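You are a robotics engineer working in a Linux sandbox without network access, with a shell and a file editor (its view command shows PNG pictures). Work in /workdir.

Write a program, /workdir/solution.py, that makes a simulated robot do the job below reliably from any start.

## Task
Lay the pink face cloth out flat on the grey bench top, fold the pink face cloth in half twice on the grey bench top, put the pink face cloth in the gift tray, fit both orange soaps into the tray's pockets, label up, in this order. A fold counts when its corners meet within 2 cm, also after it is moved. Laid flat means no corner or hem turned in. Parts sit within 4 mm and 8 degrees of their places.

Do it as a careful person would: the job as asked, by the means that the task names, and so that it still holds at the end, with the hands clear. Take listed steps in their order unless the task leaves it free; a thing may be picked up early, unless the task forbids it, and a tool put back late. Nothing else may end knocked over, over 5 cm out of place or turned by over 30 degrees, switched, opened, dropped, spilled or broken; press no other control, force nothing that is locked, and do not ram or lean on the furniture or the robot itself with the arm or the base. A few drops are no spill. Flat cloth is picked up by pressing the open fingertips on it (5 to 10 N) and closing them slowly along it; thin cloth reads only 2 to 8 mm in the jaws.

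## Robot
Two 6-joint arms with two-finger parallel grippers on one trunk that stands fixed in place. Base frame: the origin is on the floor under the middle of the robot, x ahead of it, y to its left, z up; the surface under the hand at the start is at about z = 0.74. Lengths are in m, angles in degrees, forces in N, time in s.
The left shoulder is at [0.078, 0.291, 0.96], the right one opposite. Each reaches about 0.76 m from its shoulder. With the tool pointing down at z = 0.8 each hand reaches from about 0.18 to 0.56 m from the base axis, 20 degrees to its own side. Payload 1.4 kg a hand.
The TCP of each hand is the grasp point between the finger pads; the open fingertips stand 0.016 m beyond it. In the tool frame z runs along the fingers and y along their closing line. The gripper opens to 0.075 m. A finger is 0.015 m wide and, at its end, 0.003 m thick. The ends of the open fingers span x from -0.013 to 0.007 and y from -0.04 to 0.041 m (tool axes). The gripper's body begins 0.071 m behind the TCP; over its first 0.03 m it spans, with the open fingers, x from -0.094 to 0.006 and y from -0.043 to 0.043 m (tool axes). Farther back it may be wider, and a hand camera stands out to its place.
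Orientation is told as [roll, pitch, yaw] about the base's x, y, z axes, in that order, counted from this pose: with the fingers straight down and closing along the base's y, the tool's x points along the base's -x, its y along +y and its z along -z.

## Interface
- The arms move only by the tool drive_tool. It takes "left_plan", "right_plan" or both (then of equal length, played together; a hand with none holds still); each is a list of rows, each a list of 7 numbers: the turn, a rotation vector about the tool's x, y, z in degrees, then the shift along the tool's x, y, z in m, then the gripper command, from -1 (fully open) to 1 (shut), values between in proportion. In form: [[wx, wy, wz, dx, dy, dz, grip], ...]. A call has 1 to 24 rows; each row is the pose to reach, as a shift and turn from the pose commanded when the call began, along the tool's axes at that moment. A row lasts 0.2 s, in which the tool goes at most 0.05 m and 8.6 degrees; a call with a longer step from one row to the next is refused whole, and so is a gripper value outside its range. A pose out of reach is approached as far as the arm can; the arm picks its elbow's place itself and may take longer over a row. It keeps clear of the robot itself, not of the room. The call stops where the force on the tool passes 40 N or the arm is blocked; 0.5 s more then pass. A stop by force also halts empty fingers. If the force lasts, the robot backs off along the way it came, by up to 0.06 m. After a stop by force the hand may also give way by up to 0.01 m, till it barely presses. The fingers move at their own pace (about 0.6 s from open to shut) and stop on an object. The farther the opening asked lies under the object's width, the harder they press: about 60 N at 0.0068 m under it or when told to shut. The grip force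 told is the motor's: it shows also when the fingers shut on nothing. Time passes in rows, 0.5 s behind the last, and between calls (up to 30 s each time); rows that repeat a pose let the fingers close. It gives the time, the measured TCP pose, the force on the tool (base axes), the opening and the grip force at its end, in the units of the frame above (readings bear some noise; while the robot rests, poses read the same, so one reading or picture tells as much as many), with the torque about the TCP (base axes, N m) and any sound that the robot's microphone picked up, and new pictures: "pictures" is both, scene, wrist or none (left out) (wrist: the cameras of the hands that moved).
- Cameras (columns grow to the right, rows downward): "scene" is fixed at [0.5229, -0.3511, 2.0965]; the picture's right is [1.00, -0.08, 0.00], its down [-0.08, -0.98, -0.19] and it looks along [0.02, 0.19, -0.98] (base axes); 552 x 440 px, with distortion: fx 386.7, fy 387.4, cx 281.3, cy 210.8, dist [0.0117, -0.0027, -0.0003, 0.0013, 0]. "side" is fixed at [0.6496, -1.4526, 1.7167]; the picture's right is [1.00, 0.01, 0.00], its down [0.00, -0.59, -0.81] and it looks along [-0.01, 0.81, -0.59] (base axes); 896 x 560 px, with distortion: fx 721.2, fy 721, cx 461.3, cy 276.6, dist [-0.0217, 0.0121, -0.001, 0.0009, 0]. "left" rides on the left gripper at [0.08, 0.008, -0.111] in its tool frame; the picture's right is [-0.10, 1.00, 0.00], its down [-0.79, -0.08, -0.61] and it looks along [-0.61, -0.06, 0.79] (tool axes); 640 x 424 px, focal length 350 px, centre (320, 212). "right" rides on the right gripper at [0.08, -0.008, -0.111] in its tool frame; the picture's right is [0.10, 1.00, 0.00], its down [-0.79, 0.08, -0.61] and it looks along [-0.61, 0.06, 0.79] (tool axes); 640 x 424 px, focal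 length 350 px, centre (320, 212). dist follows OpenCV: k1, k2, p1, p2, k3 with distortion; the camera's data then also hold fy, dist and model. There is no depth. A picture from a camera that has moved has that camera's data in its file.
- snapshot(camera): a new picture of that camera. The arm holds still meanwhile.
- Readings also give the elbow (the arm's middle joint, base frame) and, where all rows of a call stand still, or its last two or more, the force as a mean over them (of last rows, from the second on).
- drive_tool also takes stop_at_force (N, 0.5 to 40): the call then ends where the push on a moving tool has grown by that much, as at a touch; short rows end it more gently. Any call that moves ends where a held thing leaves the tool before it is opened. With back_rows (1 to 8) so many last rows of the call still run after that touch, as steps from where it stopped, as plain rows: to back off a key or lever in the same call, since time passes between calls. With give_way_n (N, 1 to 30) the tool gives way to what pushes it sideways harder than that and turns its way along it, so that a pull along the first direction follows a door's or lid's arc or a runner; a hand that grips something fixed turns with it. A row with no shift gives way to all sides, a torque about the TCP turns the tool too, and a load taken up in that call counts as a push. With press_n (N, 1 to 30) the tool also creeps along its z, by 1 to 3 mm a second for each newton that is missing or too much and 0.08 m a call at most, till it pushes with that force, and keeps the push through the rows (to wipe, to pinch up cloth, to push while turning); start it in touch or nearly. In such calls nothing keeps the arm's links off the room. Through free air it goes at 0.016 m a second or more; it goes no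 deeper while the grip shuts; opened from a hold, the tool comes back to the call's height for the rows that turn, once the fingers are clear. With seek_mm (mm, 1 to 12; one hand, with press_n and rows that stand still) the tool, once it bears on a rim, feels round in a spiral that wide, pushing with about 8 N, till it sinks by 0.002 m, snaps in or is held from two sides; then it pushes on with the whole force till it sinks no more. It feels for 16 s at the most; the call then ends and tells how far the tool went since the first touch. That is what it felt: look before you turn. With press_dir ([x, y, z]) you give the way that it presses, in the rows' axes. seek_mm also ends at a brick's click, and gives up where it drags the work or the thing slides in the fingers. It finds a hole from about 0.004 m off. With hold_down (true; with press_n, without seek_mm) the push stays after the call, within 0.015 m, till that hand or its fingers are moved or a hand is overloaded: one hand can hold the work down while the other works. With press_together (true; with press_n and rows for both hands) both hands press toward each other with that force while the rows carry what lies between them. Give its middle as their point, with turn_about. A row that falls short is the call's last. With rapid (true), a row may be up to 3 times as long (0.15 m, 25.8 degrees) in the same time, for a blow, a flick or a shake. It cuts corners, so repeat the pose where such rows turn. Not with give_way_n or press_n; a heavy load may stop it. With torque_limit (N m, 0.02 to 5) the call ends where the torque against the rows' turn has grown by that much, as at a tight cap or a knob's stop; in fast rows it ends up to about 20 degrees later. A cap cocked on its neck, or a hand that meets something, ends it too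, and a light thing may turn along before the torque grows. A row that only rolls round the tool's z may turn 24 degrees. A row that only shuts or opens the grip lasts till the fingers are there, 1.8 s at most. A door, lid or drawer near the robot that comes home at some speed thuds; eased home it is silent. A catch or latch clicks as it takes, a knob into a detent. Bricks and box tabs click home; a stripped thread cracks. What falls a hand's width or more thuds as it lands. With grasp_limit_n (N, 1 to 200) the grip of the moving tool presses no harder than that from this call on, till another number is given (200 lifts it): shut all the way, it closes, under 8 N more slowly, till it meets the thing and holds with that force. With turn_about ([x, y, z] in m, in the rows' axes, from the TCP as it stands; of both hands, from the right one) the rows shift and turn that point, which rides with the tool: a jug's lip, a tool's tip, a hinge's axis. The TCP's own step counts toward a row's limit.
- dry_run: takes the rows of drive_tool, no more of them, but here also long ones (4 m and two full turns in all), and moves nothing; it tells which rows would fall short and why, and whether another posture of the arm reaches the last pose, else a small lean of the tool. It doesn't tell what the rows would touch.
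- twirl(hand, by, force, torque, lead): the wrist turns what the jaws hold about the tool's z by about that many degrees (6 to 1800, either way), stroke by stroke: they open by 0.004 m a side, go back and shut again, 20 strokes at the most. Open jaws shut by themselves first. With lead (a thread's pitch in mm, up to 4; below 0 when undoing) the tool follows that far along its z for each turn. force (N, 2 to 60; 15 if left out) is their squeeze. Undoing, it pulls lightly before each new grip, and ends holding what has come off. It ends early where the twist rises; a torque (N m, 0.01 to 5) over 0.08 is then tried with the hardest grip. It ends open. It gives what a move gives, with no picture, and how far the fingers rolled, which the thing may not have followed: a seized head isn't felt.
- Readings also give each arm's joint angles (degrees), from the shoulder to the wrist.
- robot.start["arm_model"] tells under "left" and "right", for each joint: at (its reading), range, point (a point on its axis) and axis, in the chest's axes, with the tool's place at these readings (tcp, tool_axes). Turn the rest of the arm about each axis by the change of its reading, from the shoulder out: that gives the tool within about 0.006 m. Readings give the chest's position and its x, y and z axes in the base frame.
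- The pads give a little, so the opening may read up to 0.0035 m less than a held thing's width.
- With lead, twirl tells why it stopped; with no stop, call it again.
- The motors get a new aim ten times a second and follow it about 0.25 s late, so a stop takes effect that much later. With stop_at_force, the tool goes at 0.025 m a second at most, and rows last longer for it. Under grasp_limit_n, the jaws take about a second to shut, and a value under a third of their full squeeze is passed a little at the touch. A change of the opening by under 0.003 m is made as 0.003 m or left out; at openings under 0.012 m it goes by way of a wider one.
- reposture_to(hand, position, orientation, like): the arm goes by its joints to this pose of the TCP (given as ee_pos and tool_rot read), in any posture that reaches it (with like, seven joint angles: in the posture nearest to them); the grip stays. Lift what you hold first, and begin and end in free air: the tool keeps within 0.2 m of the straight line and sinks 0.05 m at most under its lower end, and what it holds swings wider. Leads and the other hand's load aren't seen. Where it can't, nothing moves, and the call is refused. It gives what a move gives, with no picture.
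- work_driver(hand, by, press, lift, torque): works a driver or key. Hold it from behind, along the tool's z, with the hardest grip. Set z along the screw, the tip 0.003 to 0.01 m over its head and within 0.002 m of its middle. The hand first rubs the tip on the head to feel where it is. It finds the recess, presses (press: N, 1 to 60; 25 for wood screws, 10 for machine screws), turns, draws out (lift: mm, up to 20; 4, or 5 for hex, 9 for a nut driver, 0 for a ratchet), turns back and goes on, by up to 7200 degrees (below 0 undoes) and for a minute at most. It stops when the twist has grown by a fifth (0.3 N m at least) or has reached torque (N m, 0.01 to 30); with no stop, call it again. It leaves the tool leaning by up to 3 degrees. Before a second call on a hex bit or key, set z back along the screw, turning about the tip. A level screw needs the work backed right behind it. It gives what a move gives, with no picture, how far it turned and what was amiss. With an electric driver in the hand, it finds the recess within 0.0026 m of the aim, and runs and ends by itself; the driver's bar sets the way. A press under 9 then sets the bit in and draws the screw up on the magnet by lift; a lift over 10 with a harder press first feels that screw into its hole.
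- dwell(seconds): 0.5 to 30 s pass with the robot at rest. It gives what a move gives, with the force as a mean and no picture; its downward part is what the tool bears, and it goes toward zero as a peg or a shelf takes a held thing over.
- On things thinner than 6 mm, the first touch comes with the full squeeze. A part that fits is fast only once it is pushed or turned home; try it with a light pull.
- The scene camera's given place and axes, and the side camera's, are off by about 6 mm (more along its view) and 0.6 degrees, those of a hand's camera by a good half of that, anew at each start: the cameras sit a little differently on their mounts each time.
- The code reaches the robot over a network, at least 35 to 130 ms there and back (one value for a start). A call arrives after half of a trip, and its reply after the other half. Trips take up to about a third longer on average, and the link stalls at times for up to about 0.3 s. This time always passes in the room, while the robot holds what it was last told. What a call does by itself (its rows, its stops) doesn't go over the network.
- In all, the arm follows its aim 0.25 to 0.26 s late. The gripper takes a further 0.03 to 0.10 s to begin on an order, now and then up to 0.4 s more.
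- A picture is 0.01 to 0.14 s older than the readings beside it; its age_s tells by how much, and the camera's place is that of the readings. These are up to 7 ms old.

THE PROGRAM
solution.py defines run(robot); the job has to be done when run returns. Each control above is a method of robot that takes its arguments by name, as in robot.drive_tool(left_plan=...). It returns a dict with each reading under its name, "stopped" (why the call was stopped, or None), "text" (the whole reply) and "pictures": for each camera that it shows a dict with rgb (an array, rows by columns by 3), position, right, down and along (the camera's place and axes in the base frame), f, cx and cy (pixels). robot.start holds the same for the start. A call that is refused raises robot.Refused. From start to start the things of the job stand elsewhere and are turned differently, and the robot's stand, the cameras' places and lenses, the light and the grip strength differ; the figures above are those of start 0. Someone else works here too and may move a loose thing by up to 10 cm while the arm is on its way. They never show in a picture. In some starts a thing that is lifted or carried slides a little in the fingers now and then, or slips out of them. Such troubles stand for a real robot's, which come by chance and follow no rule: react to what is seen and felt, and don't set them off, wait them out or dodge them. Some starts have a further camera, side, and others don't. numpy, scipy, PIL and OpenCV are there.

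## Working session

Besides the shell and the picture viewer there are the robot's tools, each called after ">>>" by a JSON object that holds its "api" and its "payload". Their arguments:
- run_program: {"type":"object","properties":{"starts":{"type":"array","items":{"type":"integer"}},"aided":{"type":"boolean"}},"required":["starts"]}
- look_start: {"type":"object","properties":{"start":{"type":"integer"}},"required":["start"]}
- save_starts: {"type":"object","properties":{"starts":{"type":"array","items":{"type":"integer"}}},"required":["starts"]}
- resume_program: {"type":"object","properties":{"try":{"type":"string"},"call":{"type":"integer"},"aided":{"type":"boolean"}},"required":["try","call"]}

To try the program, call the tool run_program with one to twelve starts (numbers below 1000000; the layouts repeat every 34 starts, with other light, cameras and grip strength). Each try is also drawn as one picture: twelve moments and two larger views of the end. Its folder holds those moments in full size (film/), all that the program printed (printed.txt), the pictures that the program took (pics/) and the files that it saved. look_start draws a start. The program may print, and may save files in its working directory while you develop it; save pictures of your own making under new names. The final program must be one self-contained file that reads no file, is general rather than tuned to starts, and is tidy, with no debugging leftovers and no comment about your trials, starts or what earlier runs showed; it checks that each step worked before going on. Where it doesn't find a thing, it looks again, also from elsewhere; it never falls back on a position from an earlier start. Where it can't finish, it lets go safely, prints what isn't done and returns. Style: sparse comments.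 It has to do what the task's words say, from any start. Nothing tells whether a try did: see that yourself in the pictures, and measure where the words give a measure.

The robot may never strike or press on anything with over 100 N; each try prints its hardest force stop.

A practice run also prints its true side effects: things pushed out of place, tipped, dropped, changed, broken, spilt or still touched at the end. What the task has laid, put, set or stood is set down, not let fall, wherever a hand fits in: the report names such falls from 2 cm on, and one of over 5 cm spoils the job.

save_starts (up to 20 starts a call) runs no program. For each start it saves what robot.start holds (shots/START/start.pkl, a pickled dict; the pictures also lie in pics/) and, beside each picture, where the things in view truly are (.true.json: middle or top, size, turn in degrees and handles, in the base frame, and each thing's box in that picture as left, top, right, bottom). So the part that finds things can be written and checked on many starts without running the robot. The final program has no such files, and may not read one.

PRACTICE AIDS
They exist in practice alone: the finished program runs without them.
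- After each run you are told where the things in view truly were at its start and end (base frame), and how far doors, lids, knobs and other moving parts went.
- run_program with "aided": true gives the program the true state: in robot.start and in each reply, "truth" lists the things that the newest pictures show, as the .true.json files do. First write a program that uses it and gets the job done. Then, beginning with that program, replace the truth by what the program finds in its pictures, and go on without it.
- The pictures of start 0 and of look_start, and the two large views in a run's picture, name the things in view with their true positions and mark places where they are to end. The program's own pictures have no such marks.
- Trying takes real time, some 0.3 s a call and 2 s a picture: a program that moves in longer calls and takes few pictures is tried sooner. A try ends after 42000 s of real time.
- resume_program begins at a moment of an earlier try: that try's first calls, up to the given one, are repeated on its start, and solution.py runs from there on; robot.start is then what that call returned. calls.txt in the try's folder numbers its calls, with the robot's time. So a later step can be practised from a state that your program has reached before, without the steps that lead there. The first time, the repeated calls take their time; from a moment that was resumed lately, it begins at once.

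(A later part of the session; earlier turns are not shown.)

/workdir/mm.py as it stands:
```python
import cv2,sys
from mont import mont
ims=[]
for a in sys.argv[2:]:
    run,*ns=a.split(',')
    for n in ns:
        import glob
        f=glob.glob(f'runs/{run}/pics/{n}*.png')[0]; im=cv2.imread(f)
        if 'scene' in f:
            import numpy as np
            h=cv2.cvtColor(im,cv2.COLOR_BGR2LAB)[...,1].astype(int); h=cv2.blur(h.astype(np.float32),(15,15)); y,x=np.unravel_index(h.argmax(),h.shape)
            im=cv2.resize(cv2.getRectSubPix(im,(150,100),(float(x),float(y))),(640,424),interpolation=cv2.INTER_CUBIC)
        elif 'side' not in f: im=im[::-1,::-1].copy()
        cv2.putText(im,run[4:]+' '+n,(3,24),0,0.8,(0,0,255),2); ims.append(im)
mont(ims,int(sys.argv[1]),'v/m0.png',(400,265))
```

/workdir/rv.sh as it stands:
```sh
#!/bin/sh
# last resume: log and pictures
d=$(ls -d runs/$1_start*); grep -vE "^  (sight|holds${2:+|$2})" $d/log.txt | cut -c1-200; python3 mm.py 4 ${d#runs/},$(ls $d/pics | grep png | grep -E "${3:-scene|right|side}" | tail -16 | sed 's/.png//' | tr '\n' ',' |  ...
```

```bash
cd /workdir; ./rv.sh 072 | cut -c1-110 | head -70; cp v/m0.png v/m1.png; ./rv.sh 071 | cut -c1-110 | head -70
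```

```text
LOOK t=235/4 area=0.26 angles=[111, 125, 101, 103] open=0.25 top=0.782 oc=[[0.621, -0.269, 0.762], [0.624, -0.
{'rough': 1.11, 'tray': [1.0]}
dz -0.0037824394648829918
shift [0.005 0.006]
ST start B[-30, 2] C[-42, 11] D[-31, 16] max=43 z [8, 8, 19, 22] A [-115, -677] top 42 t=243
   wall [73. 43. 32. 43.] open 0.25 tip 151 70
ST down B[-30, 2] C[-42, 11] D[-31, 16] max=43 z [8, 8, 19, 22] A [-115, -677] top 42 t=249
   wall [73. 43. 32. 43.] open 0.25 tip 183 8
ST in135 B[-31, 1] C[-45, 11] D[-35, 16] max=46 z [8, 8, 19, 22] A [-115, -676] top 56 t=253
   wall [73. 42. 28. 39.] open 0.22 tip 135 4
ST in128 B[-29, 3] C[-49, 15] D[-40, 20] max=51 z [8, 8, 11, 27] A [-117, -679] top 58 t=256
   wall [72. 42. 23. 31.] open 0.22 tip 127 4
ST in121 B[-24, 1] C[-50, 15] D[-42, 20] max=52 z [8, 8, 11, 25] A [-122, -676] top 61 t=259
   wall [66. 42. 16. 24.] open 0.21 tip 120 6
ST back B[-24, 1] C[-49, 15] D[-40, 20] max=51 z [8, 8, 13, 23] A [-122, -676] top 54 t=261
   wall [66. 42. 17. 27.] open 0.23 tip 136 6
ST in114 B[-20, -1] C[-47, 14] D[-47, 20] max=51 z [9, 8, 8, 26] A [-127, -675] top 57 t=264
   wall [62. 42. 15. 15.] open 0.21 tip 113 5
ST back B[-21, 0] C[-47, 14] D[-41, 19] max=49 z [9, 8, 9, 23] A [-127, -675] top 54 t=266
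   wall [62. 40. 15. 20.] open 0.22 tip 129 5
ST in107 B[-19, 0] C[-46, 15] D[-54, 22] max=59 z [9, 8, 8, 30] A [-129, -675] top 57 t=269
   wall [60. 40. 14.  6.] open 0.21 tip 106 4
ST back B[-19, -1] C[-45, 14] D[-47, 19] max=50 z [9, 8, 8, 24] A [-129, -674] top 55 t=271
   wall [60. 40. 14. 13.] open 0.21 tip 122 6
ST in100 B[-19, -1] C[-44, 13] D[-57, 21] max=61 z [11, 8, 8, 31] A [-130, -673] top 58 t=274
   wall [58. 39. 14.  1.] open 0.2 tip 99 4
ST back B[-19, -1] C[-44, 13] D[-53, 19] max=56 z [10, 8, 8, 28] A [-130, -673] top 55 t=276
   wall [58. 39. 14.  6.] open 0.21 tip 115 5
ST up B[-19, -1] C[-44, 13] D[-53, 19] max=56 z [9, 8, 8, 28] A [-130, -673] top 55 t=279
   wall [58. 39. 14.  6.] open 0.21 tip 113 55
LOOK t=285/181 area=0.21 angles=[120, 118, 99, 119] open=0.21 top=0.795 oc=[[0.607, -0.304, 0.768], [0.615, -0
ST end B[-19, -1] C[-44, 13] D[-53, 19] max=56 z [9, 8, 8, 28] A [-130, -673] top 55 t=285
BED along -89.0 42.0 across -72.0 74.0 area 0.208 overhang -0.009 tray [ 0.537 -0.201]
END 285.0
LOOK t=282/2 area=0.23 angles=[107, 106, 101, 105] open=0.24 top=0.796 oc=[[0.481, -0.321, 0.764], [0.479, -0.
{'rough': 1.17, 'tray': [0.99]}
dz 0.0016184613413402493
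shift [0.004 0.007]
ST start B[-4, -6] C[-5, -6] D[19, -10] max=24 z [8, 12, 21, 24] A [-389, -435] top 56 t=288
   wall [33. 30. 29. 52.] open 0.24 tip 155 68
ST down B[-4, -6] C[-5, -6] D[19, -10] max=24 z [8, 12, 21, 24] A [-389, -435] top 56 t=294
   wall [33. 30. 29. 52.] open 0.24 tip 161 5
ST in135 B[-4, -6] C[-5, -6] D[19, -10] max=24 z [8, 12, 21, 24] A [-389, -435] top 55 t=297
   wall [33. 30. 29. 52.] open 0.23 tip 134 4
ST in128 B[-4, -5] C[-5, -6] D[17, -10] max=22 z [8, 12, 21, 24] A [-389, -436] top 59 t=300
   wall [33. 30. 29. 50.] open 0.22 tip 127 8
ST in121 B[-5, -6] C[-6, -5] D[16, -10] max=22 z [8, 12, 20, 23] A [-389, -436] top 62 t=303
   wall [33. 29. 28. 49.] open 0.21 tip 121 7
ST back B[-5, -6] C[-6, -5] D[16, -10] max=22 z [8, 12, 20, 23] A [-389, -436] top 57 t=305
   wall [33. 29. 28. 49.] open 0.22 tip 141 5
ST in114 B[-5, -6] C[-7, -5] D[14, -10] max=21 z [8, 13, 20, 23] A [-389, -436] top 62 t=308
   wall [33. 29. 27. 47.] open 0.21 tip 114 5
ST back B[-5, -6] C[-7, -5] D[14, -11] max=21 z [8, 12, 20, 23] A [-389, -436] top 59 t=310
   wall [33. 29. 27. 47.] open 0.21 tip 135 6
ST in107 B[-5, -6] C[-8, -5] D[12, -10] max=20 z [8, 13, 19, 23] A [-389, -436] top 63 t=313
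   wall [33. 29. 26. 45.] open 0.2 tip 106 6
ST back B[-5, -6] C[-8, -6] D[12, -10] max=20 z [8, 13, 19, 24] A [-389, -436] top 62 t=315
   wall [33. 29. 25. 45.] open 0.2 tip 128 6
ST in100 B[-5, -7] C[-9, -6] D[10, -10] max=19 z [8, 13, 19, 23] A [-389, -436] top 64 t=318
   wall [33. 28. 24. 43.] open 0.19 tip 100 6
ST back B[-5, -7] C[-10, -6] D[10, -11] max=20 z [8, 13, 18, 24] A [-389, -436] top 64 t=320
   wall [33. 28. 23. 43.] open 0.2 tip 121 6
ST up B[-5, -7] C[-10, -6] D[10, -11] max=20 z [8, 13, 18, 24] A [-389, -436] top 64 t=323
   wall [33. 28. 23. 43.] open 0.2 tip 121 60
LOOK t=328/144 area=0.19 angles=[104, 101, 98, 104] open=0.2 top=0.804 oc=[[0.484, -0.33, 0.764], [0.481, -0.3
ST end B[-5, -7] C[-10, -6] D[10, -11] max=20 z [8, 13, 18, 24] A [-389, -436] top 64 t=328
BED along -90.0 35.0 across -71.0 68.0 area 0.19 overhang -0.007 tray [ 0.394 -0.319]
END 327.7
```

View /workdir/v/m0.png

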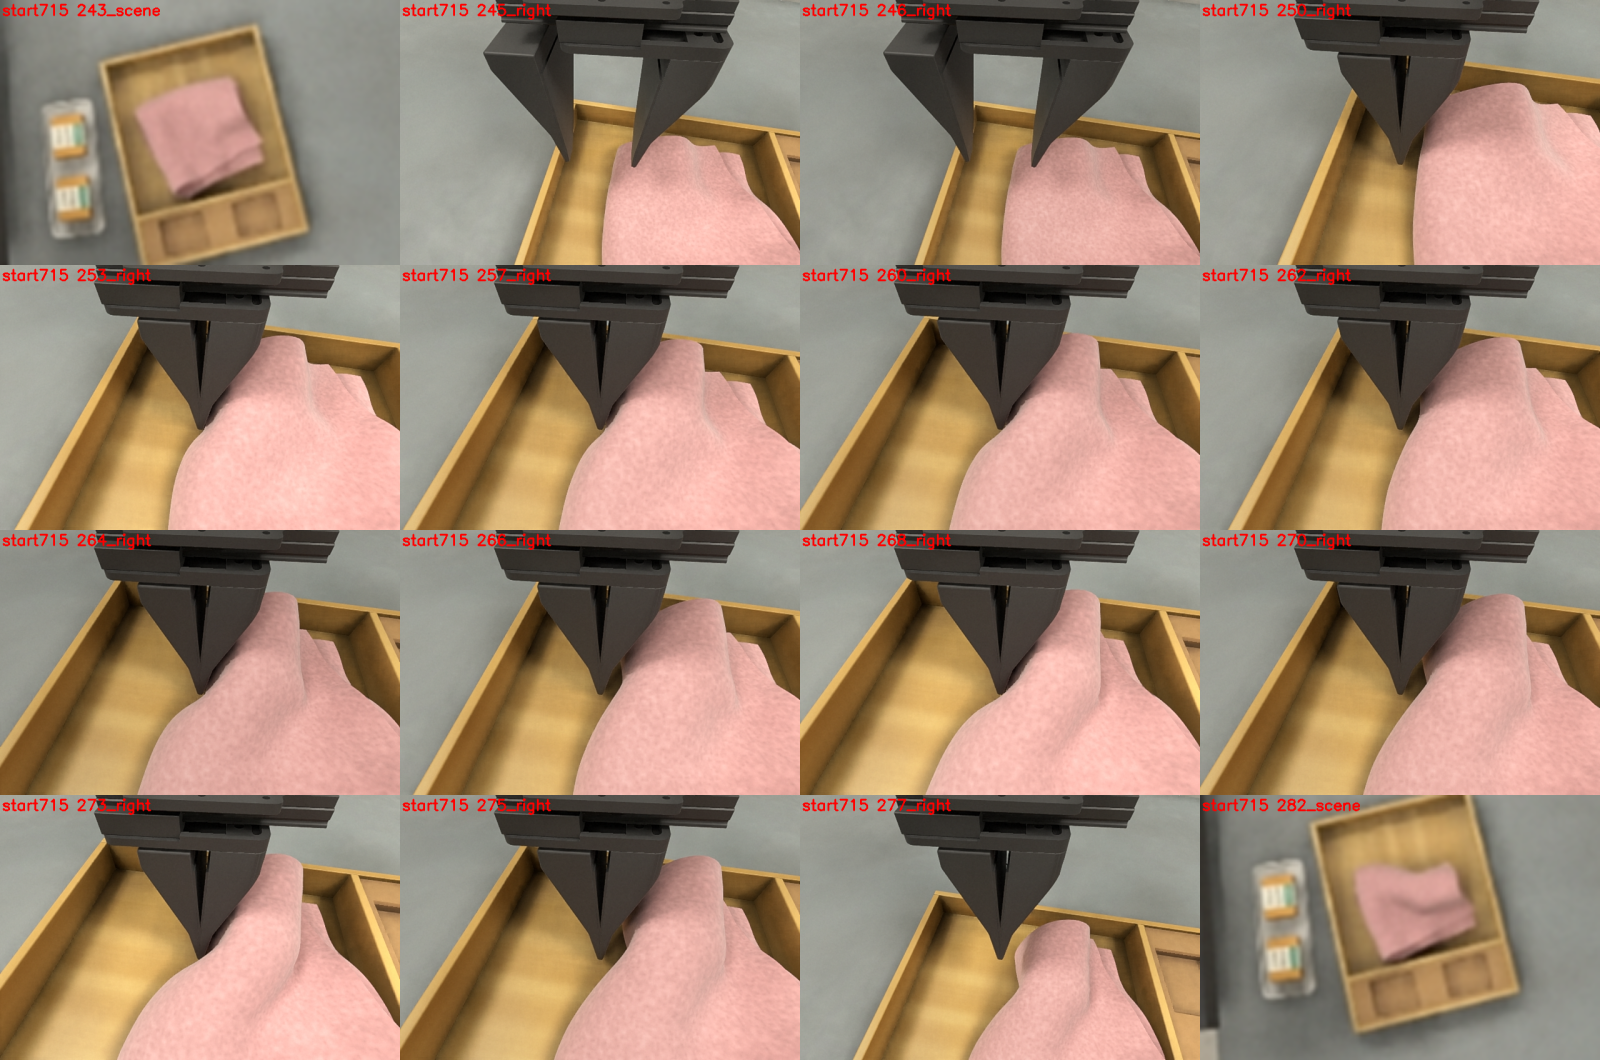

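View /workdir/v/m1.png

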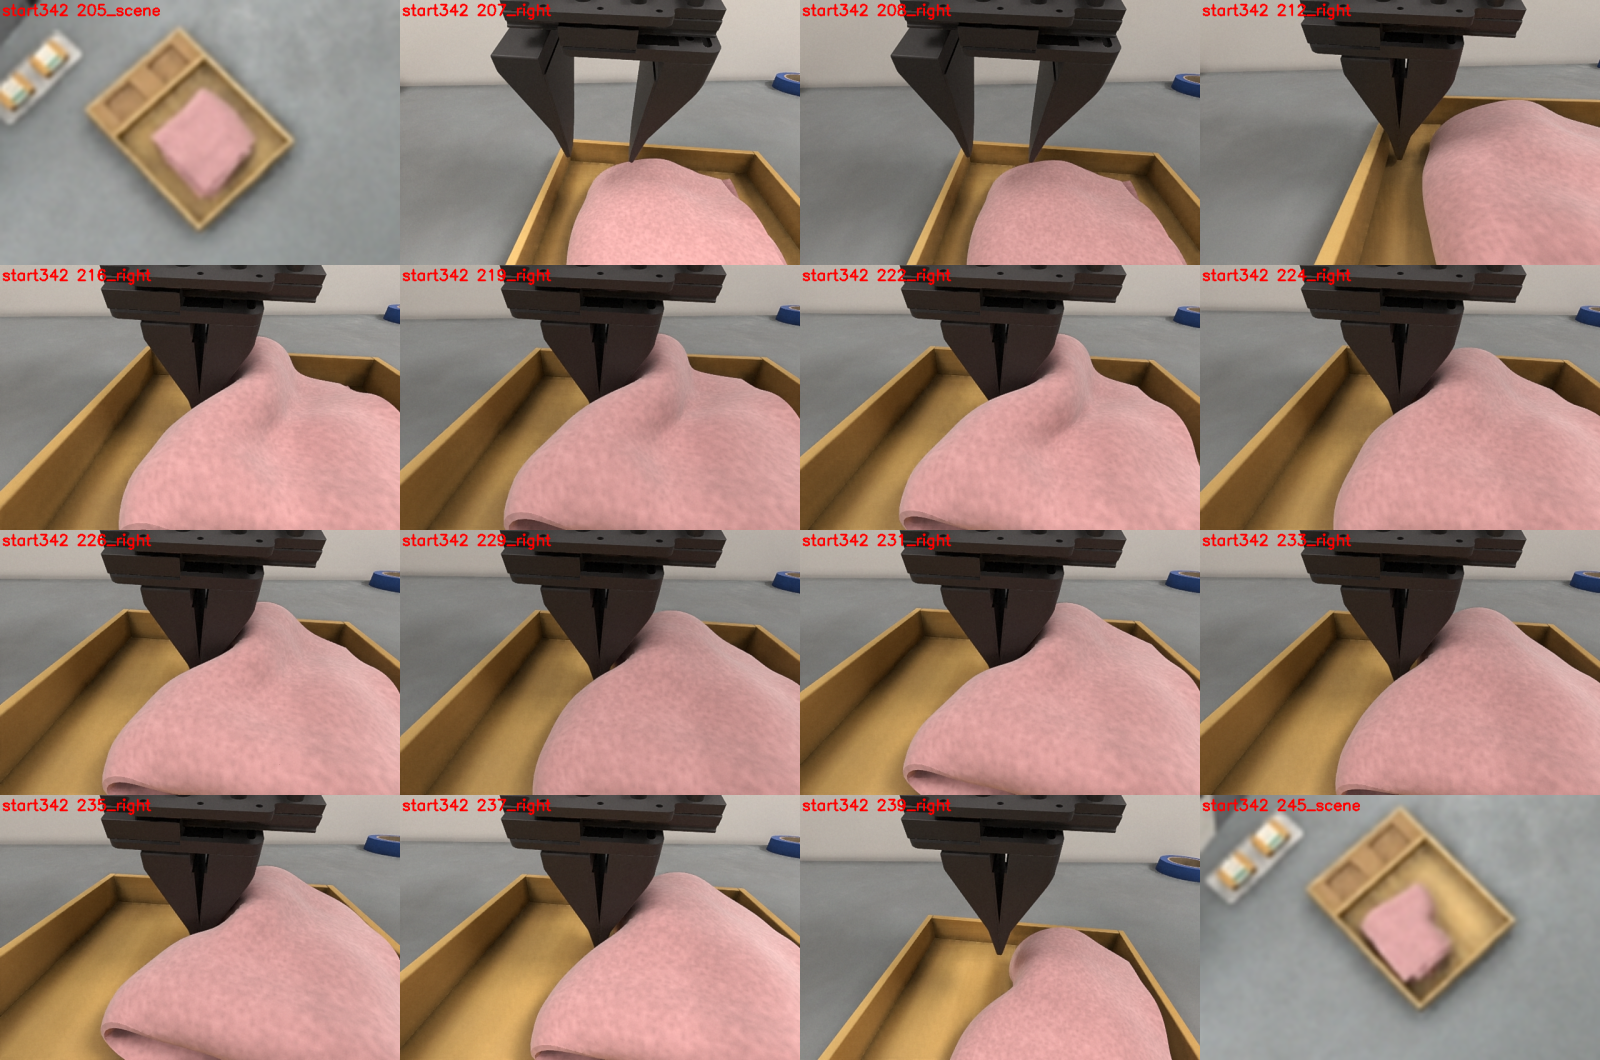

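```bash
cd /workdir; wc -l src/*.py | head -80; cat src/e_cloth.py
```

```text
   204 src/a_base.py
   268 src/b_vision.py
   256 src/c_rig.py
   197 src/d_things.py
   769 src/e_cloth.py
   200 src/f_soap.py
    17 src/g_run.py
    21 src/x10.py
     6 src/x11.py
    38 src/x12.py
    30 src/x13.py
    16 src/x14.py
    34 src/x15.py
    30 src/x16.py
     7 src/x17.py
    14 src/x18.py
    35 src/x19.py
    50 src/x20.py
    33 src/x21.py
    39 src/x22.py
    55 src/x23.py
    22 src/x24.py
    54 src/x25.py
    67 src/x26.py
    56 src/x27.py
    20 src/x28.py
    20 src/x29.py
   105 src/x30.py
     7 src/x31.py
    10 src/x32.py
     8 src/x33.py
    63 src/x34.py
    46 src/x35.py
    15 src/x36.py
     6 src/x37.py
    14 src/x38.py
    32 src/x39.py
    49 src/x40.py
    39 src/x41.py
    63 src/x42.py
    46 src/x43.py
     3 src/x43d.py
    25 src/x44.py
    19 src/x45.py
    11 src/x46.py
    28 src/x47.py
    21 src/x9.py
   110 src/z_dev.py
  3278 total

# ---------------------------------------------------------------- the cloth

# The height of the cloth's silhouette by its layers; 3 stands for a heap.
EDGE = {1: 0.003, 2: 0.013, 3: 0.009, 4: 0.02}
BED_LEVEL = TRAY[2] + BED[2]
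# The packet hangs by its open corner, so it is drawn down along its diagonal: (to the spine, to its left, up).
DESCENT = ((0.047, 0.075, 0.18), (0.047, 0.075, 0.13), (0.037, 0.06, 0.1), (0.018, 0.03, 0.069),
           (0, 0.006, 0.046), (-0.01, -0.006, 0.033), (-0.005, -0.003, 0.022))
DRAW = 0.012


class Spot:
    """A pinch at `at`, steered by the outline's point `mark`.

    At an edge, one finger pins the cloth there while the other sweeps the edge `inward` against it;
    the hand leans as it closes, so that the sweeping finger stays `step` below the pinning one.
    """

    def __init__(self, at, mark, R, inward=None, step=0.0, trim=0.0):
        self.at, self.mark, self.R, self.inward, self.step, self.trim = at, mark, R, inward, step, trim

    def pads(self, pose, width):
        """The ends of the pinning and of the sweeping finger."""
        p, R = pose
        half = width / 2 * R[:, 1] * np.sign(R[:2, 1] @ self.inward)
        return tips(p, R) + half, tips(p, R) - half

    def stop(self, width, height, rock=0.0):
        """The fingertips' middle at an opening, with the lower one at a height, and the orientation."""
        if self.inward is None:
            return self.at, height, width, self.R
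        lean = self.trim + math.asin(min((self.step + rock) / max(width, 0.016), 0.64))
        R = turn_of(-lean * np.r_[left_of(self.inward), 0]) @ self.R
        back = width / 2 * R[:2, 1] * np.sign(R[:2, 1] @ self.inward)
        return self.at - back, height + width / 2 * abs(R[2, 1]), width, R


def pair_of_grasps(places, options, room):
    """The cheapest orientations for both hands that keep them apart: (cost, orientations), or None."""
    left, right = (options[h][:50] for h in HANDS)
    for cost, *turns in sorted(((a[0] + b[0], a[1], b[1]) for a in left for b in right), key=lambda p: p[0]):
        if gap_between(*[(over(places[h], 0, R), R) for h, R in zip(HANDS, turns)]) > room:
            return cost, dict(zip(HANDS, turns))
    return None


def swing_of(point, centre, to):
    """How far the cloth turns, like a trailer, when it is dragged by a point, and how much it may buckle."""
    angle = wrap(bearing(centre - point) - bearing(point - to))
    left = math.atan(math.tan(math.radians(angle / 2)) * math.exp(-norm(to - point) / 0.25))
    return 2 * math.degrees(left) - angle, max(abs(angle) - 65, 0)


def landing(tray, turn, off):
    """Where a pinch, `off` the packet's middle, ends on the tray's bed, and the way to the packet's spine."""
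    trail = heading(bearing(tray[1][:, 0]) + turn)
    return points_of(tray, BED)[:2] + (off[0] - DRAW - 0.002) * trail + (off[1] + 0.003) * left_of(trail), trail


def levelled(pose, pivot):
    """A pose that a hand camera saw, rid of the hand's own unknown lean about a point."""
    Q = turn_of(np.cross(pose[1][:, 2], UP))
    return pivot + Q @ (pose[0] - pivot), Q @ pose[1]


class Cloth:
    def __init__(self, rig):
        self.rig = rig
        self.shift = {h: np.zeros(2) for h in HANDS}
        # How much too high each hand reads its height: roughly, and on top of that at the last exact pinch.
        self.lift, self.floor = dict.fromkeys(HANDS, 0.0), dict.fromkeys(HANDS, 0.0)
        self.sighted = set()
        self.tried, self.doubled = [], []
        self.tray = None
        self.near = np.array([0.31, 0.15])
        self.ahead = np.array([1.0, 0.0])
        self.spine = left_of(self.ahead)

    def place(self, x, y):
        """A point of the work area, counted from the middle of its near side."""
        return self.near + x * self.ahead + y * left_of(self.ahead)

    def look(self):
        """The cloth's outline, with the hands out of the way; also keeps the work area clear of the tray."""
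        self.tray = self.rig.search(find_tray, 'the tray')
        outline = self.rig.search(find_cloth, 'the cloth')
        self.near[1] = np.clip(points_of(self.tray, CUBE * TRAY)[:, 1].max() + 0.2, 0.15, 0.26)
        dev_outline(outline)  #DEV
        return outline

    def sight(self, hand, points, mark, radius=0.035, search=0.04, z=0.003):
        """Update where this hand finds what an outline shows; returns the change, or None."""
        change = match_outline(self.rig.hand_view(hand), points + self.shift[hand], mark + self.shift[hand],
                               radius, search if hand in self.sighted else 0.07, z + self.lift[hand])
        log('  sight', hand, None if change is None else (change * 1000).round(), (self.shift[hand] * 1000).round(), DBG.pop('match', ''))  #DEV
        if change is not None:
            self.shift[hand] = self.shift[hand] + change
            self.sighted.add(hand)
            for other in set(HANDS) - self.sighted:
                self.shift[other] = 0.7 * self.shift[hand]
        return change

    def paths(self, ways, turns=None):
        """Poses that take the fingertips through stops (xy, height, opening, orientation), the wrists leaning apart."""
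        paths = {h: [] for h in ways}
        for stops in zip(*ways.values()):
            axis = np.r_[left_of(unit(stops[0][0] - stops[-1][0])), 0]
            for tilt in np.radians(np.arange(0, 25, 2)):
                poses = [leaning(h, stop[0] + self.shift[h], stop[1] + self.lift[h],
                                 turn_of(SIGN[h] * tilt * axis) @ (stop[3] if len(stop) > 3 else turns[h]))
                         for h, stop in zip(ways, stops)]
                if len(poses) < 2 or gap_between(*poses) > 0.028:
                    break
            for hand, pose, stop in zip(ways, poses, stops):
                paths[hand].append((*pose, stop[2] if len(stop) > 2 else None))
        return paths

    def hover(self, shape, spots, width, layers, radius=0.035, level=0.0):
        """Bring the open fingers over the spots as the hands' own cameras see them."""
        rig, height = self.rig, level + 0.014 + 0.005 * layers

        def above(z):
            return self.paths({h: [s.stop(width, z)] for h, s in spots.items()})

        high = {h: path[0][:2] for h, path in above(height + 0.055).items()}
        if not rig.travel(high, width, then=above(height + 0.022), hold=1, pictures='wrist'):
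            return False
        for look in range(3):
            changes = [self.sight(h, shape, s.mark, radius, z=EDGE[layers]) for h, s in spots.items()]
            if any(c is None for c in changes):
                self.shift, self.sighted = {h: np.zeros(2) for h in HANDS}, set()
                return False
            if look and max(map(norm, changes)) < 0.008:
                break
            if not rig.move(above(height), step=0.012, hold=1, check=True):
                return False
            rig.settle(list(spots), 0.003, 2)
            rig.stay(list(spots), pictures='wrist')
        return True

    def gauge(self, hand, shape, spot, layers):
        """Note the point of the cloth on which the inner finger has come down; returns how far it is off."""
        p, R = self.rig.pose(hand)
        pad = spot.pads((p, R), self.rig.width(hand))[0]
        level = pad[2] + min(0.007 * R[2, 0], -0.013 * R[2, 0]) - BENCH - self.lift[hand]
        self.floor[hand] = level - 0.0015 * layers
        change = self.sight(hand, shape, spot.mark, 0.022, 0.02, level + EDGE[layers] - EDGE[1])
        if change is not None and layers > 1:
            # The finger's dent bends the edges ahead, so only the nearest one is trusted.
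            self.shift[hand] = self.shift[hand] - change + (change @ spot.inward) * spot.inward
        off, spot.at = pad[:2] - self.shift[hand] - spot.at, pad[:2] - self.shift[hand]
        log(f'  gauge {hand[0]} in={off @ spot.inward * 1000:.1f} side={off @ left_of(spot.inward) * 1000:.1f} level={level * 1000:.1f}')  #DEV
        return off

    def is_level(self, hands, width):
        """Learn at what height the fingertips meet the bench; True if that is about where they were meant to."""
        errors = {}
        for hand in hands:
            p, R = self.rig.pose(hand)
            errors[hand] = tips(p, R)[2] - width / 2 * abs(R[2, 1]) - BENCH - self.lift[hand] - 0.0025
            self.lift[hand] = np.clip(self.lift[hand] + errors[hand], -0.02, 0.025)
            log('  level' if abs(errors[hand]) < 0.007 else 'NOTE level', hand, round(1000 * errors[hand], 1), round(1000 * self.lift[hand], 1))  #DEV
        return max(map(abs, errors.values())) < 0.007

    def pinch(self, shape, spots, width, layers=1, exact=False, push=6.0, level=0.0):
        """Pinch the cloth at the spots; False if it is not there or not caught."""
        rig = self.rig

        def close(hands, widths, lift=0.0, rock=0.0, **options):
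            paths = self.paths({h: [s.stop(w, level + lift + 0.001, rock) for w in widths] for h, s in spots.items()})
            return rig.move({h: paths[h] for h in hands}, **options)

        def touch(start, rock, **options):
            close(spots, [width], start, rock, step=0.008)
            close(spots, [width], 0.0, rock, push=4.0, hold=2, **options)
            dev_show(rig, list(spots), 'touch')  #DEV

        def heights(finger):
            return {h: s.pads(rig.pose(h), width)[finger][2] for h, s in spots.items()}

        for tries in range(3):
            if not self.hover(shape, spots, width, layers):
                return False
            if layers == 3:
                break
            touch(0.003, 0.007 * exact)
            if tries == 2 or self.is_level(spots, width):
                break
            rig.rise(spots, 0.06)
        if exact:
            bench, clear = heights(1), 0.01 + 0.005 * layers
            for tries in range(3):
                shifts, wanted = dict(self.shift), {h: s.at for h, s in spots.items()}
                close(spots, [width], clear, -0.005, step=0.012)
                touch(0.003 * layers, -0.005, pictures='wrist')
                cloth = heights(0)
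                offs = {h: self.gauge(h, shape, s, layers) for h, s in spots.items()}
                if tries == 2 or all(abs(offs[h] @ s.inward) < 0.005 and norm(offs[h]) < 0.01 for h, s in spots.items()):
                    break
                log('NOTE again')  #DEV
                close(spots, [width], clear, -0.005, step=0.012)
                for hand, spot in spots.items():
                    spot.at, self.shift[hand] = wanted[hand], shifts[hand] - 0.8 * offs[hand]
            bias = 0.001 if layers < 4 else -0.003
            if layers == 4: bias = VAR.get('bias', bias)  #DEV
            for hand, spot in spots.items():
                spot.trim = np.clip(cloth[hand] - bench[hand] - spot.step - bias, -0.005, 0.005) / width
                log(f'  LEVEL {hand[0]} layers={layers} bench={(bench[hand] - BENCH) * 1000:.1f} step={(cloth[hand] - bench[hand]) * 1000:.1f} trim={math.degrees(spot.trim):.1f}')  #DEV
        elif layers == 3 and not close(spots, [width], step=0.008):
            return False
        # Small changes of the opening get lost, so the last one is large.
        widths = [*np.linspace(width, 0.013, math.ceil((width - 0.013) / 0.0045) + 1), 0.0012 * exact]
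        if not close(spots, widths, push=push, hold=3):
            close(spots, [0], push=push, hold=2)
        dev_show(rig, list(spots), 'pinch')  #DEV
        slack = [h for h in spots if rig.squeeze(h) < 5]
        if slack:
            close(slack, [0.008, 0], push=push, hold=3)
            dev_show(rig, slack, 'regrip')  #DEV
        return all(rig.width(h) > 0.001 for h in spots)

    def skim(self, shape, spots, layers, level=0.0):
        """Close the fingers ever lower over the spots, till they have caught the topmost layer."""
        rig, width, empty = self.rig, 0.044, list(spots)

        def go(*stops, **options):
            paths = self.paths({h: [s.stop(w, level + z) for w, z in stops] for h, s in spots.items()})
            return rig.move({h: paths[h] for h in empty}, step=0.008, **options)

        if not self.hover(shape, spots, width, layers, level=level + 0.008):
            return False
        for z in np.arange(0.007 * layers, -0.005, -0.003):
            go((width, z + 0.015), (width, z), hold=1)
            go(*[(w, z) for w in (0.037, 0.031, 0.025, 0.019, 0.013, 0)], hold=3)
            log('  skim', round(1000 * z), [rig.width(h) for h in spots])  #DEV
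            empty = [h for h in empty if rig.width(h) < 0.002]
            if not empty:
                return True
            go((0, z + 0.012))
        return False

    def carry(self, ways, turns=None, step=0.02, **options):
        """Take the fingertips through their stops; False if the cloth is lost on the way."""
        done = self.rig.move(self.paths(ways, turns), step=step, check=True, **options)
        dev_show(self.rig, list(ways), 'carry')  #DEV
        return done and all(self.rig.width(h) > 0.0008 for h in ways)

    def let_go(self):
        """Bring whatever is held down to the bench, open and lift off."""
        rig, width = self.rig, 0.045
        paths = {}
        for hand in HANDS:
            p, R = rig.arms[hand].goal
            if tips(p, R)[2] > BENCH + 0.045 and 0.0008 < rig.width(hand) < 0.025:
                paths[hand] = [(*leaning(hand, tips(p, R)[:2], 0.04, R), None)]
        if paths:
            rig.move(paths)
        poses = {h: rig.arms[h].goal for h in HANDS if rig.arms[h].width < 0.025}
        if poses:
            rig.move({h: [(p + f * width / 2 * abs(R[2, 1]) * UP, R, f * width) for f in (0.3, 0.65, 1)]
                      for h, (p, R) in poses.items()}, hold=1)
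        rig.rise(HANDS, 0.1)

    def attempt(self, step, *details):
        """Make a step, let go whatever comes of it, and look again."""
        if NOW[0] > VAR['cap']: raise TimeoutError  #DEV
        try:
            step(*details)
        except (Failed, self.rig.robot.Refused) as why:
            print(f'A step was cut short: {why}')
< truncated lines 322-563 >
...  """The length of the fold's lower part as each hand sees it, or None."""
        spans = []
        for hand in hands:
            out = left_of(way) * SIGN[hand]
            heights = self.lift[hand] + self.floor[hand] + np.array([0.001 + 0.004 * layers, 0.011 * layers])
            spans.append(span_of(self.rig.hand_view(hand), tips(*self.rig.pose(hand))[:2], way, out, heights))
        log('  SPAN', [s and round(1000 * s, 1) for s in spans], 0)  #DEV
        return None if None in spans else np.array(spans)

    def lay_on(self, shape, marks, ends, turns, way, layers, stages):
        """Bring held edges down on `ends` by sight, steeply so that nothing slides, and let them unroll.

        Each stage is (stops, search, trust, spans, gains). The cameras look along the hem and judge that
        distance poorly, so it counts only by a share. The crease is steered to `spans` from the far edge.
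        The gains are for its place, for its slant, and for taking back what earlier stages have pulled.
        """
        rig, start, side, ends, pulled = self.rig, dict(self.shift), left_of(way), dict(ends), 0.0

        def approach(*stops, **options):
            return self.carry({h: [(xy - x * way, self.floor[h] + z) for x, z in stops] for h, xy in ends.items()},
                              turns, 0.015, hold=1, **options)

        for stops, search, trust, wanted, gains in stages:
            if not approach(*stops):
                break
            if search < 0.03:
                rig.settle(list(ends), 0.002, 2)
            rig.stay(list(ends), pictures='wrist')
            before = dict(self.shift)
            for hand in ends:
                self.sight(hand, shape, marks[hand], 0.022, search, self.floor[hand] + EDGE[layers] + 0.001)
            seen = np.array([self.shift[h] - start[h] for h in ends])
            # Where the lower layer has swung round, the upper one unrolls aslant.
            swing = (seen[0] - seen[1]) @ way + 0.021 if len(seen) > 1 else 0.0
            aside = trust * np.clip(seen.mean(0) @ side + 0.22 * swing, -0.025, 0.025)
            log('  ASIDE', round(1000 * swing), (seen @ side * 1000).round(), round(1000 * aside))  #DEV
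            for hand, change in zip(ends, seen):
                self.shift[hand] = self.shift[hand] + (aside - change @ side) * side
            spans = self.spans(ends, way, layers) if wanted else None
            if spans is not None and abs(spans - wanted).max() < 0.025:
                lag, moved = spans - wanted, np.mean([self.shift[h] - before[h] for h in ends], 0) @ way
                pull = gains[0] * lag.mean() - moved - gains[2] * pulled
                slant, pulled = gains[1] * np.clip(lag[0] - lag[-1], -0.01, 0.01), pulled + pull
                ends = {h: xy + (pull + SIGN[h] * slant) * way - 0.3 * slant * side for h, xy in ends.items()}
            dev_track('lay', self, *VAR['uv'])  #DEV
        else:
            level = 0.003 + 0.005 * layers
            pins = {h: Spot(xy - 0.003 * way, None, tool(yaw_of(turns[h]), pitch_of(turns[h])), -way)
                    for h, xy in ends.items()}
            if approach((0.005, 0.018 + 0.008 * layers), (0, 0.004 + 0.008 * layers)):
                dev_phase(self, 'low', layers)  #DEV
                self.carry({h: [(*s.stop(0.006, self.floor[h] + level)[:2], None, s.R)] for h, s in pins.items()},
                           None, 0.008, hold=1)
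                dev_phase(self, 'pin', layers)  #DEV
                self.unroll(pins, level, 0.04 + 0.006 * layers, -0.3, 0.03 * (layers == 1))
        self.shift = start

    def first_fold(self, outline):
        """Lift the near hem till the rest has slid closer, then lay it on the far hem."""
        log('FOLD1')  #DEV
        quad, u, v = self.frame_of(outline)
        dev_order(quad); VAR['uv'] = u, v  #DEV
        spots = self.near_corners(outline)
        if not self.pinch(quad, spots, 0.048, exact=True):
            return
        slid, ends = quad - 0.115 * u, {}
        marks, turns = dict(zip(HANDS, slid[:1:-1])), {h: s.R for h, s in spots.items()}
        for hand, spot in spots.items():
            grip = spot.at - spot.mark
            short = grip @ u + 0.0035 + 0.004 * SIGN[hand]
            # The upper layer is set off to the right, as the inner layers creep out in the second fold.
            ends[hand] = marks[hand] - short * u + (grip @ v - 0.015) * v
            log('BITE', hand, round(1000 * grip @ u), round(1000 * grip @ v), self.rig.width(hand))  #DEV
        if self.carry({h: [(s.at + 0.003 * u, 0.03), (s.at - 0.04 * u, 0.145)] for h, s in spots.items()}, turns):
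            self.lay_on(slid, marks, ends, turns, u, 1,
                        [([(0.101, 0.085), (0.091, 0.06)], 0.06, 0.4, None, None),
                         ([(0.062, 0.075), (0.04, 0.068)], 0.04, 0.9, (0.1285, 0.1385), (1.3, 0.25, 0)),
                         ([(0.04, 0.068)], 0.03, 0.95, (0.128, 0.1365), (1.2, 0.25, 0)),
                         ([(0.022, 0.055), (0.015, 0.044)], 0.02, 0.95, (0.123, 0.1285), (0.6, 0.5, 0)),
                         ([(0.012, 0.04)], 0.02, 0.95, (0.1225, 0.1275), (1.3, 0.25, 0.42))])

    def drift(self, quad, u, v, R):
        """How much farther ahead the left hand finds the first crease at its right end than at its left one."""
        ahead = []
        for corner, inward in ((quad[1], v), (quad[0], -v)):
            spot = Spot(corner + 0.04 * inward + 0.035 * u, corner + 0.035 * inward, R)
            if not self.hover(quad, {'left': spot}, 0.053, 4, 0.03):
                return 0.0
            ahead.append(self.shift['left'] @ u)
        log('DRIFT', round(1000 * (ahead[0] - ahead[1]), 1))  #DEV
        return np.clip(ahead[0] - ahead[1], -0.012, 0.012)

    def second_fold(self, outline, least):
        """Lay the strip's left end on its right one, if the jaws hold a thickness of at `least` that."""
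        log('FOLD2')  #DEV
        rig, hand, bite, inset = self.rig, 'left', 0.039, 0.05
        quad, u, v = self.frame_of(outline)
        VAR['uv'] = u, v  #DEV
        left, right = unit(quad[0] - quad[3]), unit(quad[1] - quad[2])
        edge, end = quad[3] + inset * left, quad[2] + inset * right
        turns = self.steady(hand, (edge, bearing(u), 0), (end + bite * v, bearing(u), 0), least=0)
        if not turns:
            return self.slide(quad, self.place(0.09, 0))
        spot = Spot(edge - bite * v, quad[3] + 0.5 * inset * left, turns[0], -v, 0.006)
        drift = self.drift(quad, u, v, turns[0])
        if not self.pinch(quad, {hand: spot}, bite + 0.014, 2, True, push=8.0):
            return
        # The hand keeps its distance from the first crease.
        crease = unit(quad[0] - quad[1])
        end = spot.at + ((end + edge - 2 * spot.at) @ v + 0.004) * crease + (0.55 * drift + 0.001) * u
        rise = [(spot.at + f * (end - spot.at), z) for f, z in ((0.3, 0.085), (0.45, 0.095))]
        if (self.carry({hand: [(spot.at - 0.004 * v, 0.025, None, spot.stop(0, 0)[3])]}) and rig.width(hand) > least
                and self.carry({hand: rise}, {hand: turns[0]}) and rig.width(hand) > least):
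            self.lay_on(quad, {hand: quad[2]}, {hand: end}, {hand: turns[1]}, -v, 2,
                        [([(0.062, 0.096)], 0.06, 0.2, None, None),
                         ([(0.042, 0.088), (0.022, 0.07)], 0.04, 0.2, (0.136,), (0.9, 0, 0)),
                         ([(0.011, 0.053)], 0.02, 0.2, (0.132,), (1.0, 0, 0))])
        else:
            log('NOTE thin', rig.width(hand))  #DEV
            # The lower layer is slipping out: draw the end back taut and let it settle.
            self.carry({hand: [(spot.at + 0.008 * v, 0.04, None, turns[0])]})
            self.carry({hand: [(spot.at + 0.02 * v, 0.04, 0.04), (spot.at + 0.035 * v, 0.05, 0.06)]},
                       {hand: turns[0]}, 0.008)

    # Stowing

    def slide(self, quad, to):
        """Press the open fingers on the folded cloth and shift it as a whole."""
        log('SLIDE', quad.mean(0), to)  #DEV
        at = quad.mean(0)
        for hand in sorted(HANDS, key=lambda h: norm(at - base_of(h)[:2])):
            yaw = bearing(at - base_of(hand)[:2])
            turns = self.steady(hand, (at, yaw, 0), (to, yaw, 0))
            if turns:
                break
        else:
            raise Failed('the folded cloth is out of reach')
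        turn = {hand: turns[0]}
        if (self.hover(quad, {hand: Spot(at, at, turns[0])}, 0.056, 4, 0.07)
                and self.carry({hand: [(at, 0.012)]}, turn, 0.01)
                and self.carry({hand: [(at, 0.009)]}, turn, push=5.0, hold=1)):
            self.carry({hand: [(to, 0.009)]}, turn, 0.01, push=5.0, hold=1)

    def in_tray(self, points):
        return (points - self.tray[0][:2]) @ self.tray[1][:2, :2]

    def overhang(self, points):
        """How far the points reach beyond the tray's bed."""
        return abs(self.in_tray(points) - BED[:2]).max() - HALF_BED

    def stow_plan(self, at, inward, off):
        """How best to pinch the packet at a place and land it: (orientation, turn in the tray), or None."""
        hand, plans, yaw = 'right', [], bearing(inward) - 90
        poses = (at - 0.025 * inward, yaw, 8), (at, yaw, 40)
        for turn in (0, 90, 180, 270):
            end, trail = landing(self.tray, turn, off)
            azimuth, final = bearing(end - base_of(hand)[:2]), bearing(trail) - 90
            if abs(wrap(final - azimuth)) < 100:
                both = self.steady(hand, *poses, (end, final, 35), (end + 0.06 * trail, final, 40),
                                   (end - 0.025 * trail, final, 10), least=-4)
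                turns = both or self.steady(hand, *poses, least=-4)
                if turns:
                    pitch = pitch_of(turns[0])
                    plans.append((abs(pitch) + 50 * (not both) + 0.1 * abs(wrap(final - yaw)), tool(yaw, pitch), turn))
        log('  plans', [(round(c), round(pitch_of(R)), t) for c, R, t in plans])  #DEV
        return min(plans, key=lambda p: p[0])[1:] if plans else None

    def stow(self, outline, least):
        """Scoop the packet up beside its open corner and draw it down into the tray."""
        log('STOW')  #DEV
        rig, hand, bite = self.rig, 'right', 0.054
        quad, u, v = self.frame_of(outline, self.spine)
        at, axes = quad[1] + 0.02 * unit(quad[0] - quad[1]) + bite * u, np.array([u, v])
        plan = self.stow_plan(at, u, axes @ (at - quad.mean(0)))
        if not plan:
            return self.slide(quad, self.place(0.06, -0.07))
        R, turn = plan
        spot = Spot(at, quad[1] + 0.02 * v, R, u, 0.012)

        def goal(tray):
            end, trail = landing(tray, turn, axes @ (spot.at - quad.mean(0)))
            return Spot(end, None, rz(math.radians(bearing(trail) - bearing(u))) @ R, trail, 0.008, spot.trim)

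        def down(*stops, **options):
            return self.carry({hand: [(end.at + x * end.inward + y * left_of(end.inward),
                                       self.floor[hand] + BED_LEVEL + z, None,
                                       end.stop(0, 0, 0.004 * (z > 0.03))[3]) for x, y, z in stops]}, **options)

        # The tray is sighted by the hand that is to land the packet, while its view is still free.
        end = goal(self.tray)
        above = self.paths({hand: [((end.at + points_of(self.tray, BED)[:2]) / 2, 0.13)]}, {hand: end.R})
        rig.travel({hand: above[hand][0][:2]}, 0.06, hold=1, pictures='wrist')
        shift = np.r_[self.shift[hand], 0]
        seen = sight_tray(rig.hand_view(hand), (self.tray[0] + shift, self.tray[1]), 0.8)
        seen = seen and levelled(seen, tips(*rig.pose(hand)))
        log('  tray', None if seen is None else (seen[0] - self.tray[0] - shift) * 1000, DBG); DBG.clear()  #DEV
        if not self.pinch(quad, {hand: spot}, bite + 0.018, 4, True, 8.0):
            return
        rig.stay([hand], pictures='wrist'); dev_state('held', u, v)  #DEV
        if rig.width(hand) < least:
            log('NOTE thin', rig.width(hand))  #DEV
            return self.unroll({hand: spot}, 0.013, bite + 0.012)
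        end = goal(self.tray if seen is None else (seen[0] - np.r_[self.shift[hand], 0], seen[1]))
        if not (self.carry({hand: [(spot.at + x * u, z) for x, z in ((0.005, 0.045), (0.025, 0.095), (0.03, 0.18))]},
                           {hand: spot.stop(0, 0)[3]})
                and down(DESCENT[0], step=0.025, hold=1)):
            return
        now = find_tray(rig.fixed_view(), 0.5)
        log('  tray now', None if now is None else (now[0] - self.tray[0]) * 1000, DBG); DBG.clear()  #DEV
        if now is not None and norm(now[0] - self.tray[0]) > 0.03:
            anew = goal((now[0], now[1]))
            if norm(anew.at - end.at) > 0.025:
                log('NOTE tray moved', anew.at - end.at)  #DEV
                end = anew
                down(DESCENT[0], step=0.025, hold=1)
        if down(*DESCENT[1:-2], step=0.012) and down(*DESCENT[-2:], step=0.01, hold=1):
            self.spine = end.inward
            rig.stay([hand], pictures='wrist'); dev_state('down', self.spine, left_of(self.spine))  #DEV
            self.unroll({hand: end}, 0.013 + BED_LEVEL, bite + 0.012, draw=DRAW)
            rig.stay([hand], pictures='wrist')  #DEV
            VAR['landed'] = end, self.tray if seen is None else (seen[0] - np.r_[self.shift[hand], 0], seen[1])  #DEV

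    # The whole

    def fold(self, outline):
        """Fold the flat cloth twice."""
        outline = self.attempt(self.first_fold, outline)
        dev_state('fold1', *VAR['uv'])  #DEV
        for least in (0.0058, 0.0058, 0.0058, 0.003, 0.003):
            if not outline.is_folded(1, 0.5):
                break
            self.spine = left_of(self.frame_of(outline)[1])
            outline = self.attempt(self.second_fold, outline, least)
            dev_state('fold2', self.spine, left_of(self.spine))  #DEV
        return outline

    def put_in(self, outline):
        """Stow the packet as long as it lies folded on the bench."""
        for least in (0.007, 0.007, 0.007, 0.005, 0.005):
            if not outline.is_folded(0.5, 0.5) or self.touches_tray(outline):
                break
            outline = self.attempt(self.stow, outline, least)
            dev_state('stow', self.spine, left_of(self.spine)); dev_tray(self, outline)  #DEV
        return outline

    def touches_tray(self, outline):
        return (abs(self.in_tray(outline.points)) < TRAY[:2] - 0.004).all(1).any()

    def finish(self):
        """Spread, fold and stow the cloth, beginning anew whenever it comes undone."""
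        outline = self.look()
        for rounds in range(8):
            outline = self.spread(outline, rounds and outline.area < 0.56 * CLOTH ** 2)
            outline = self.put_in(self.fold(outline))
            if outline.is_folded(0.5, 0.5) and self.overhang(outline.points) < 0.012:
                return
        raise Failed('the cloth does not lie folded in the tray')
```

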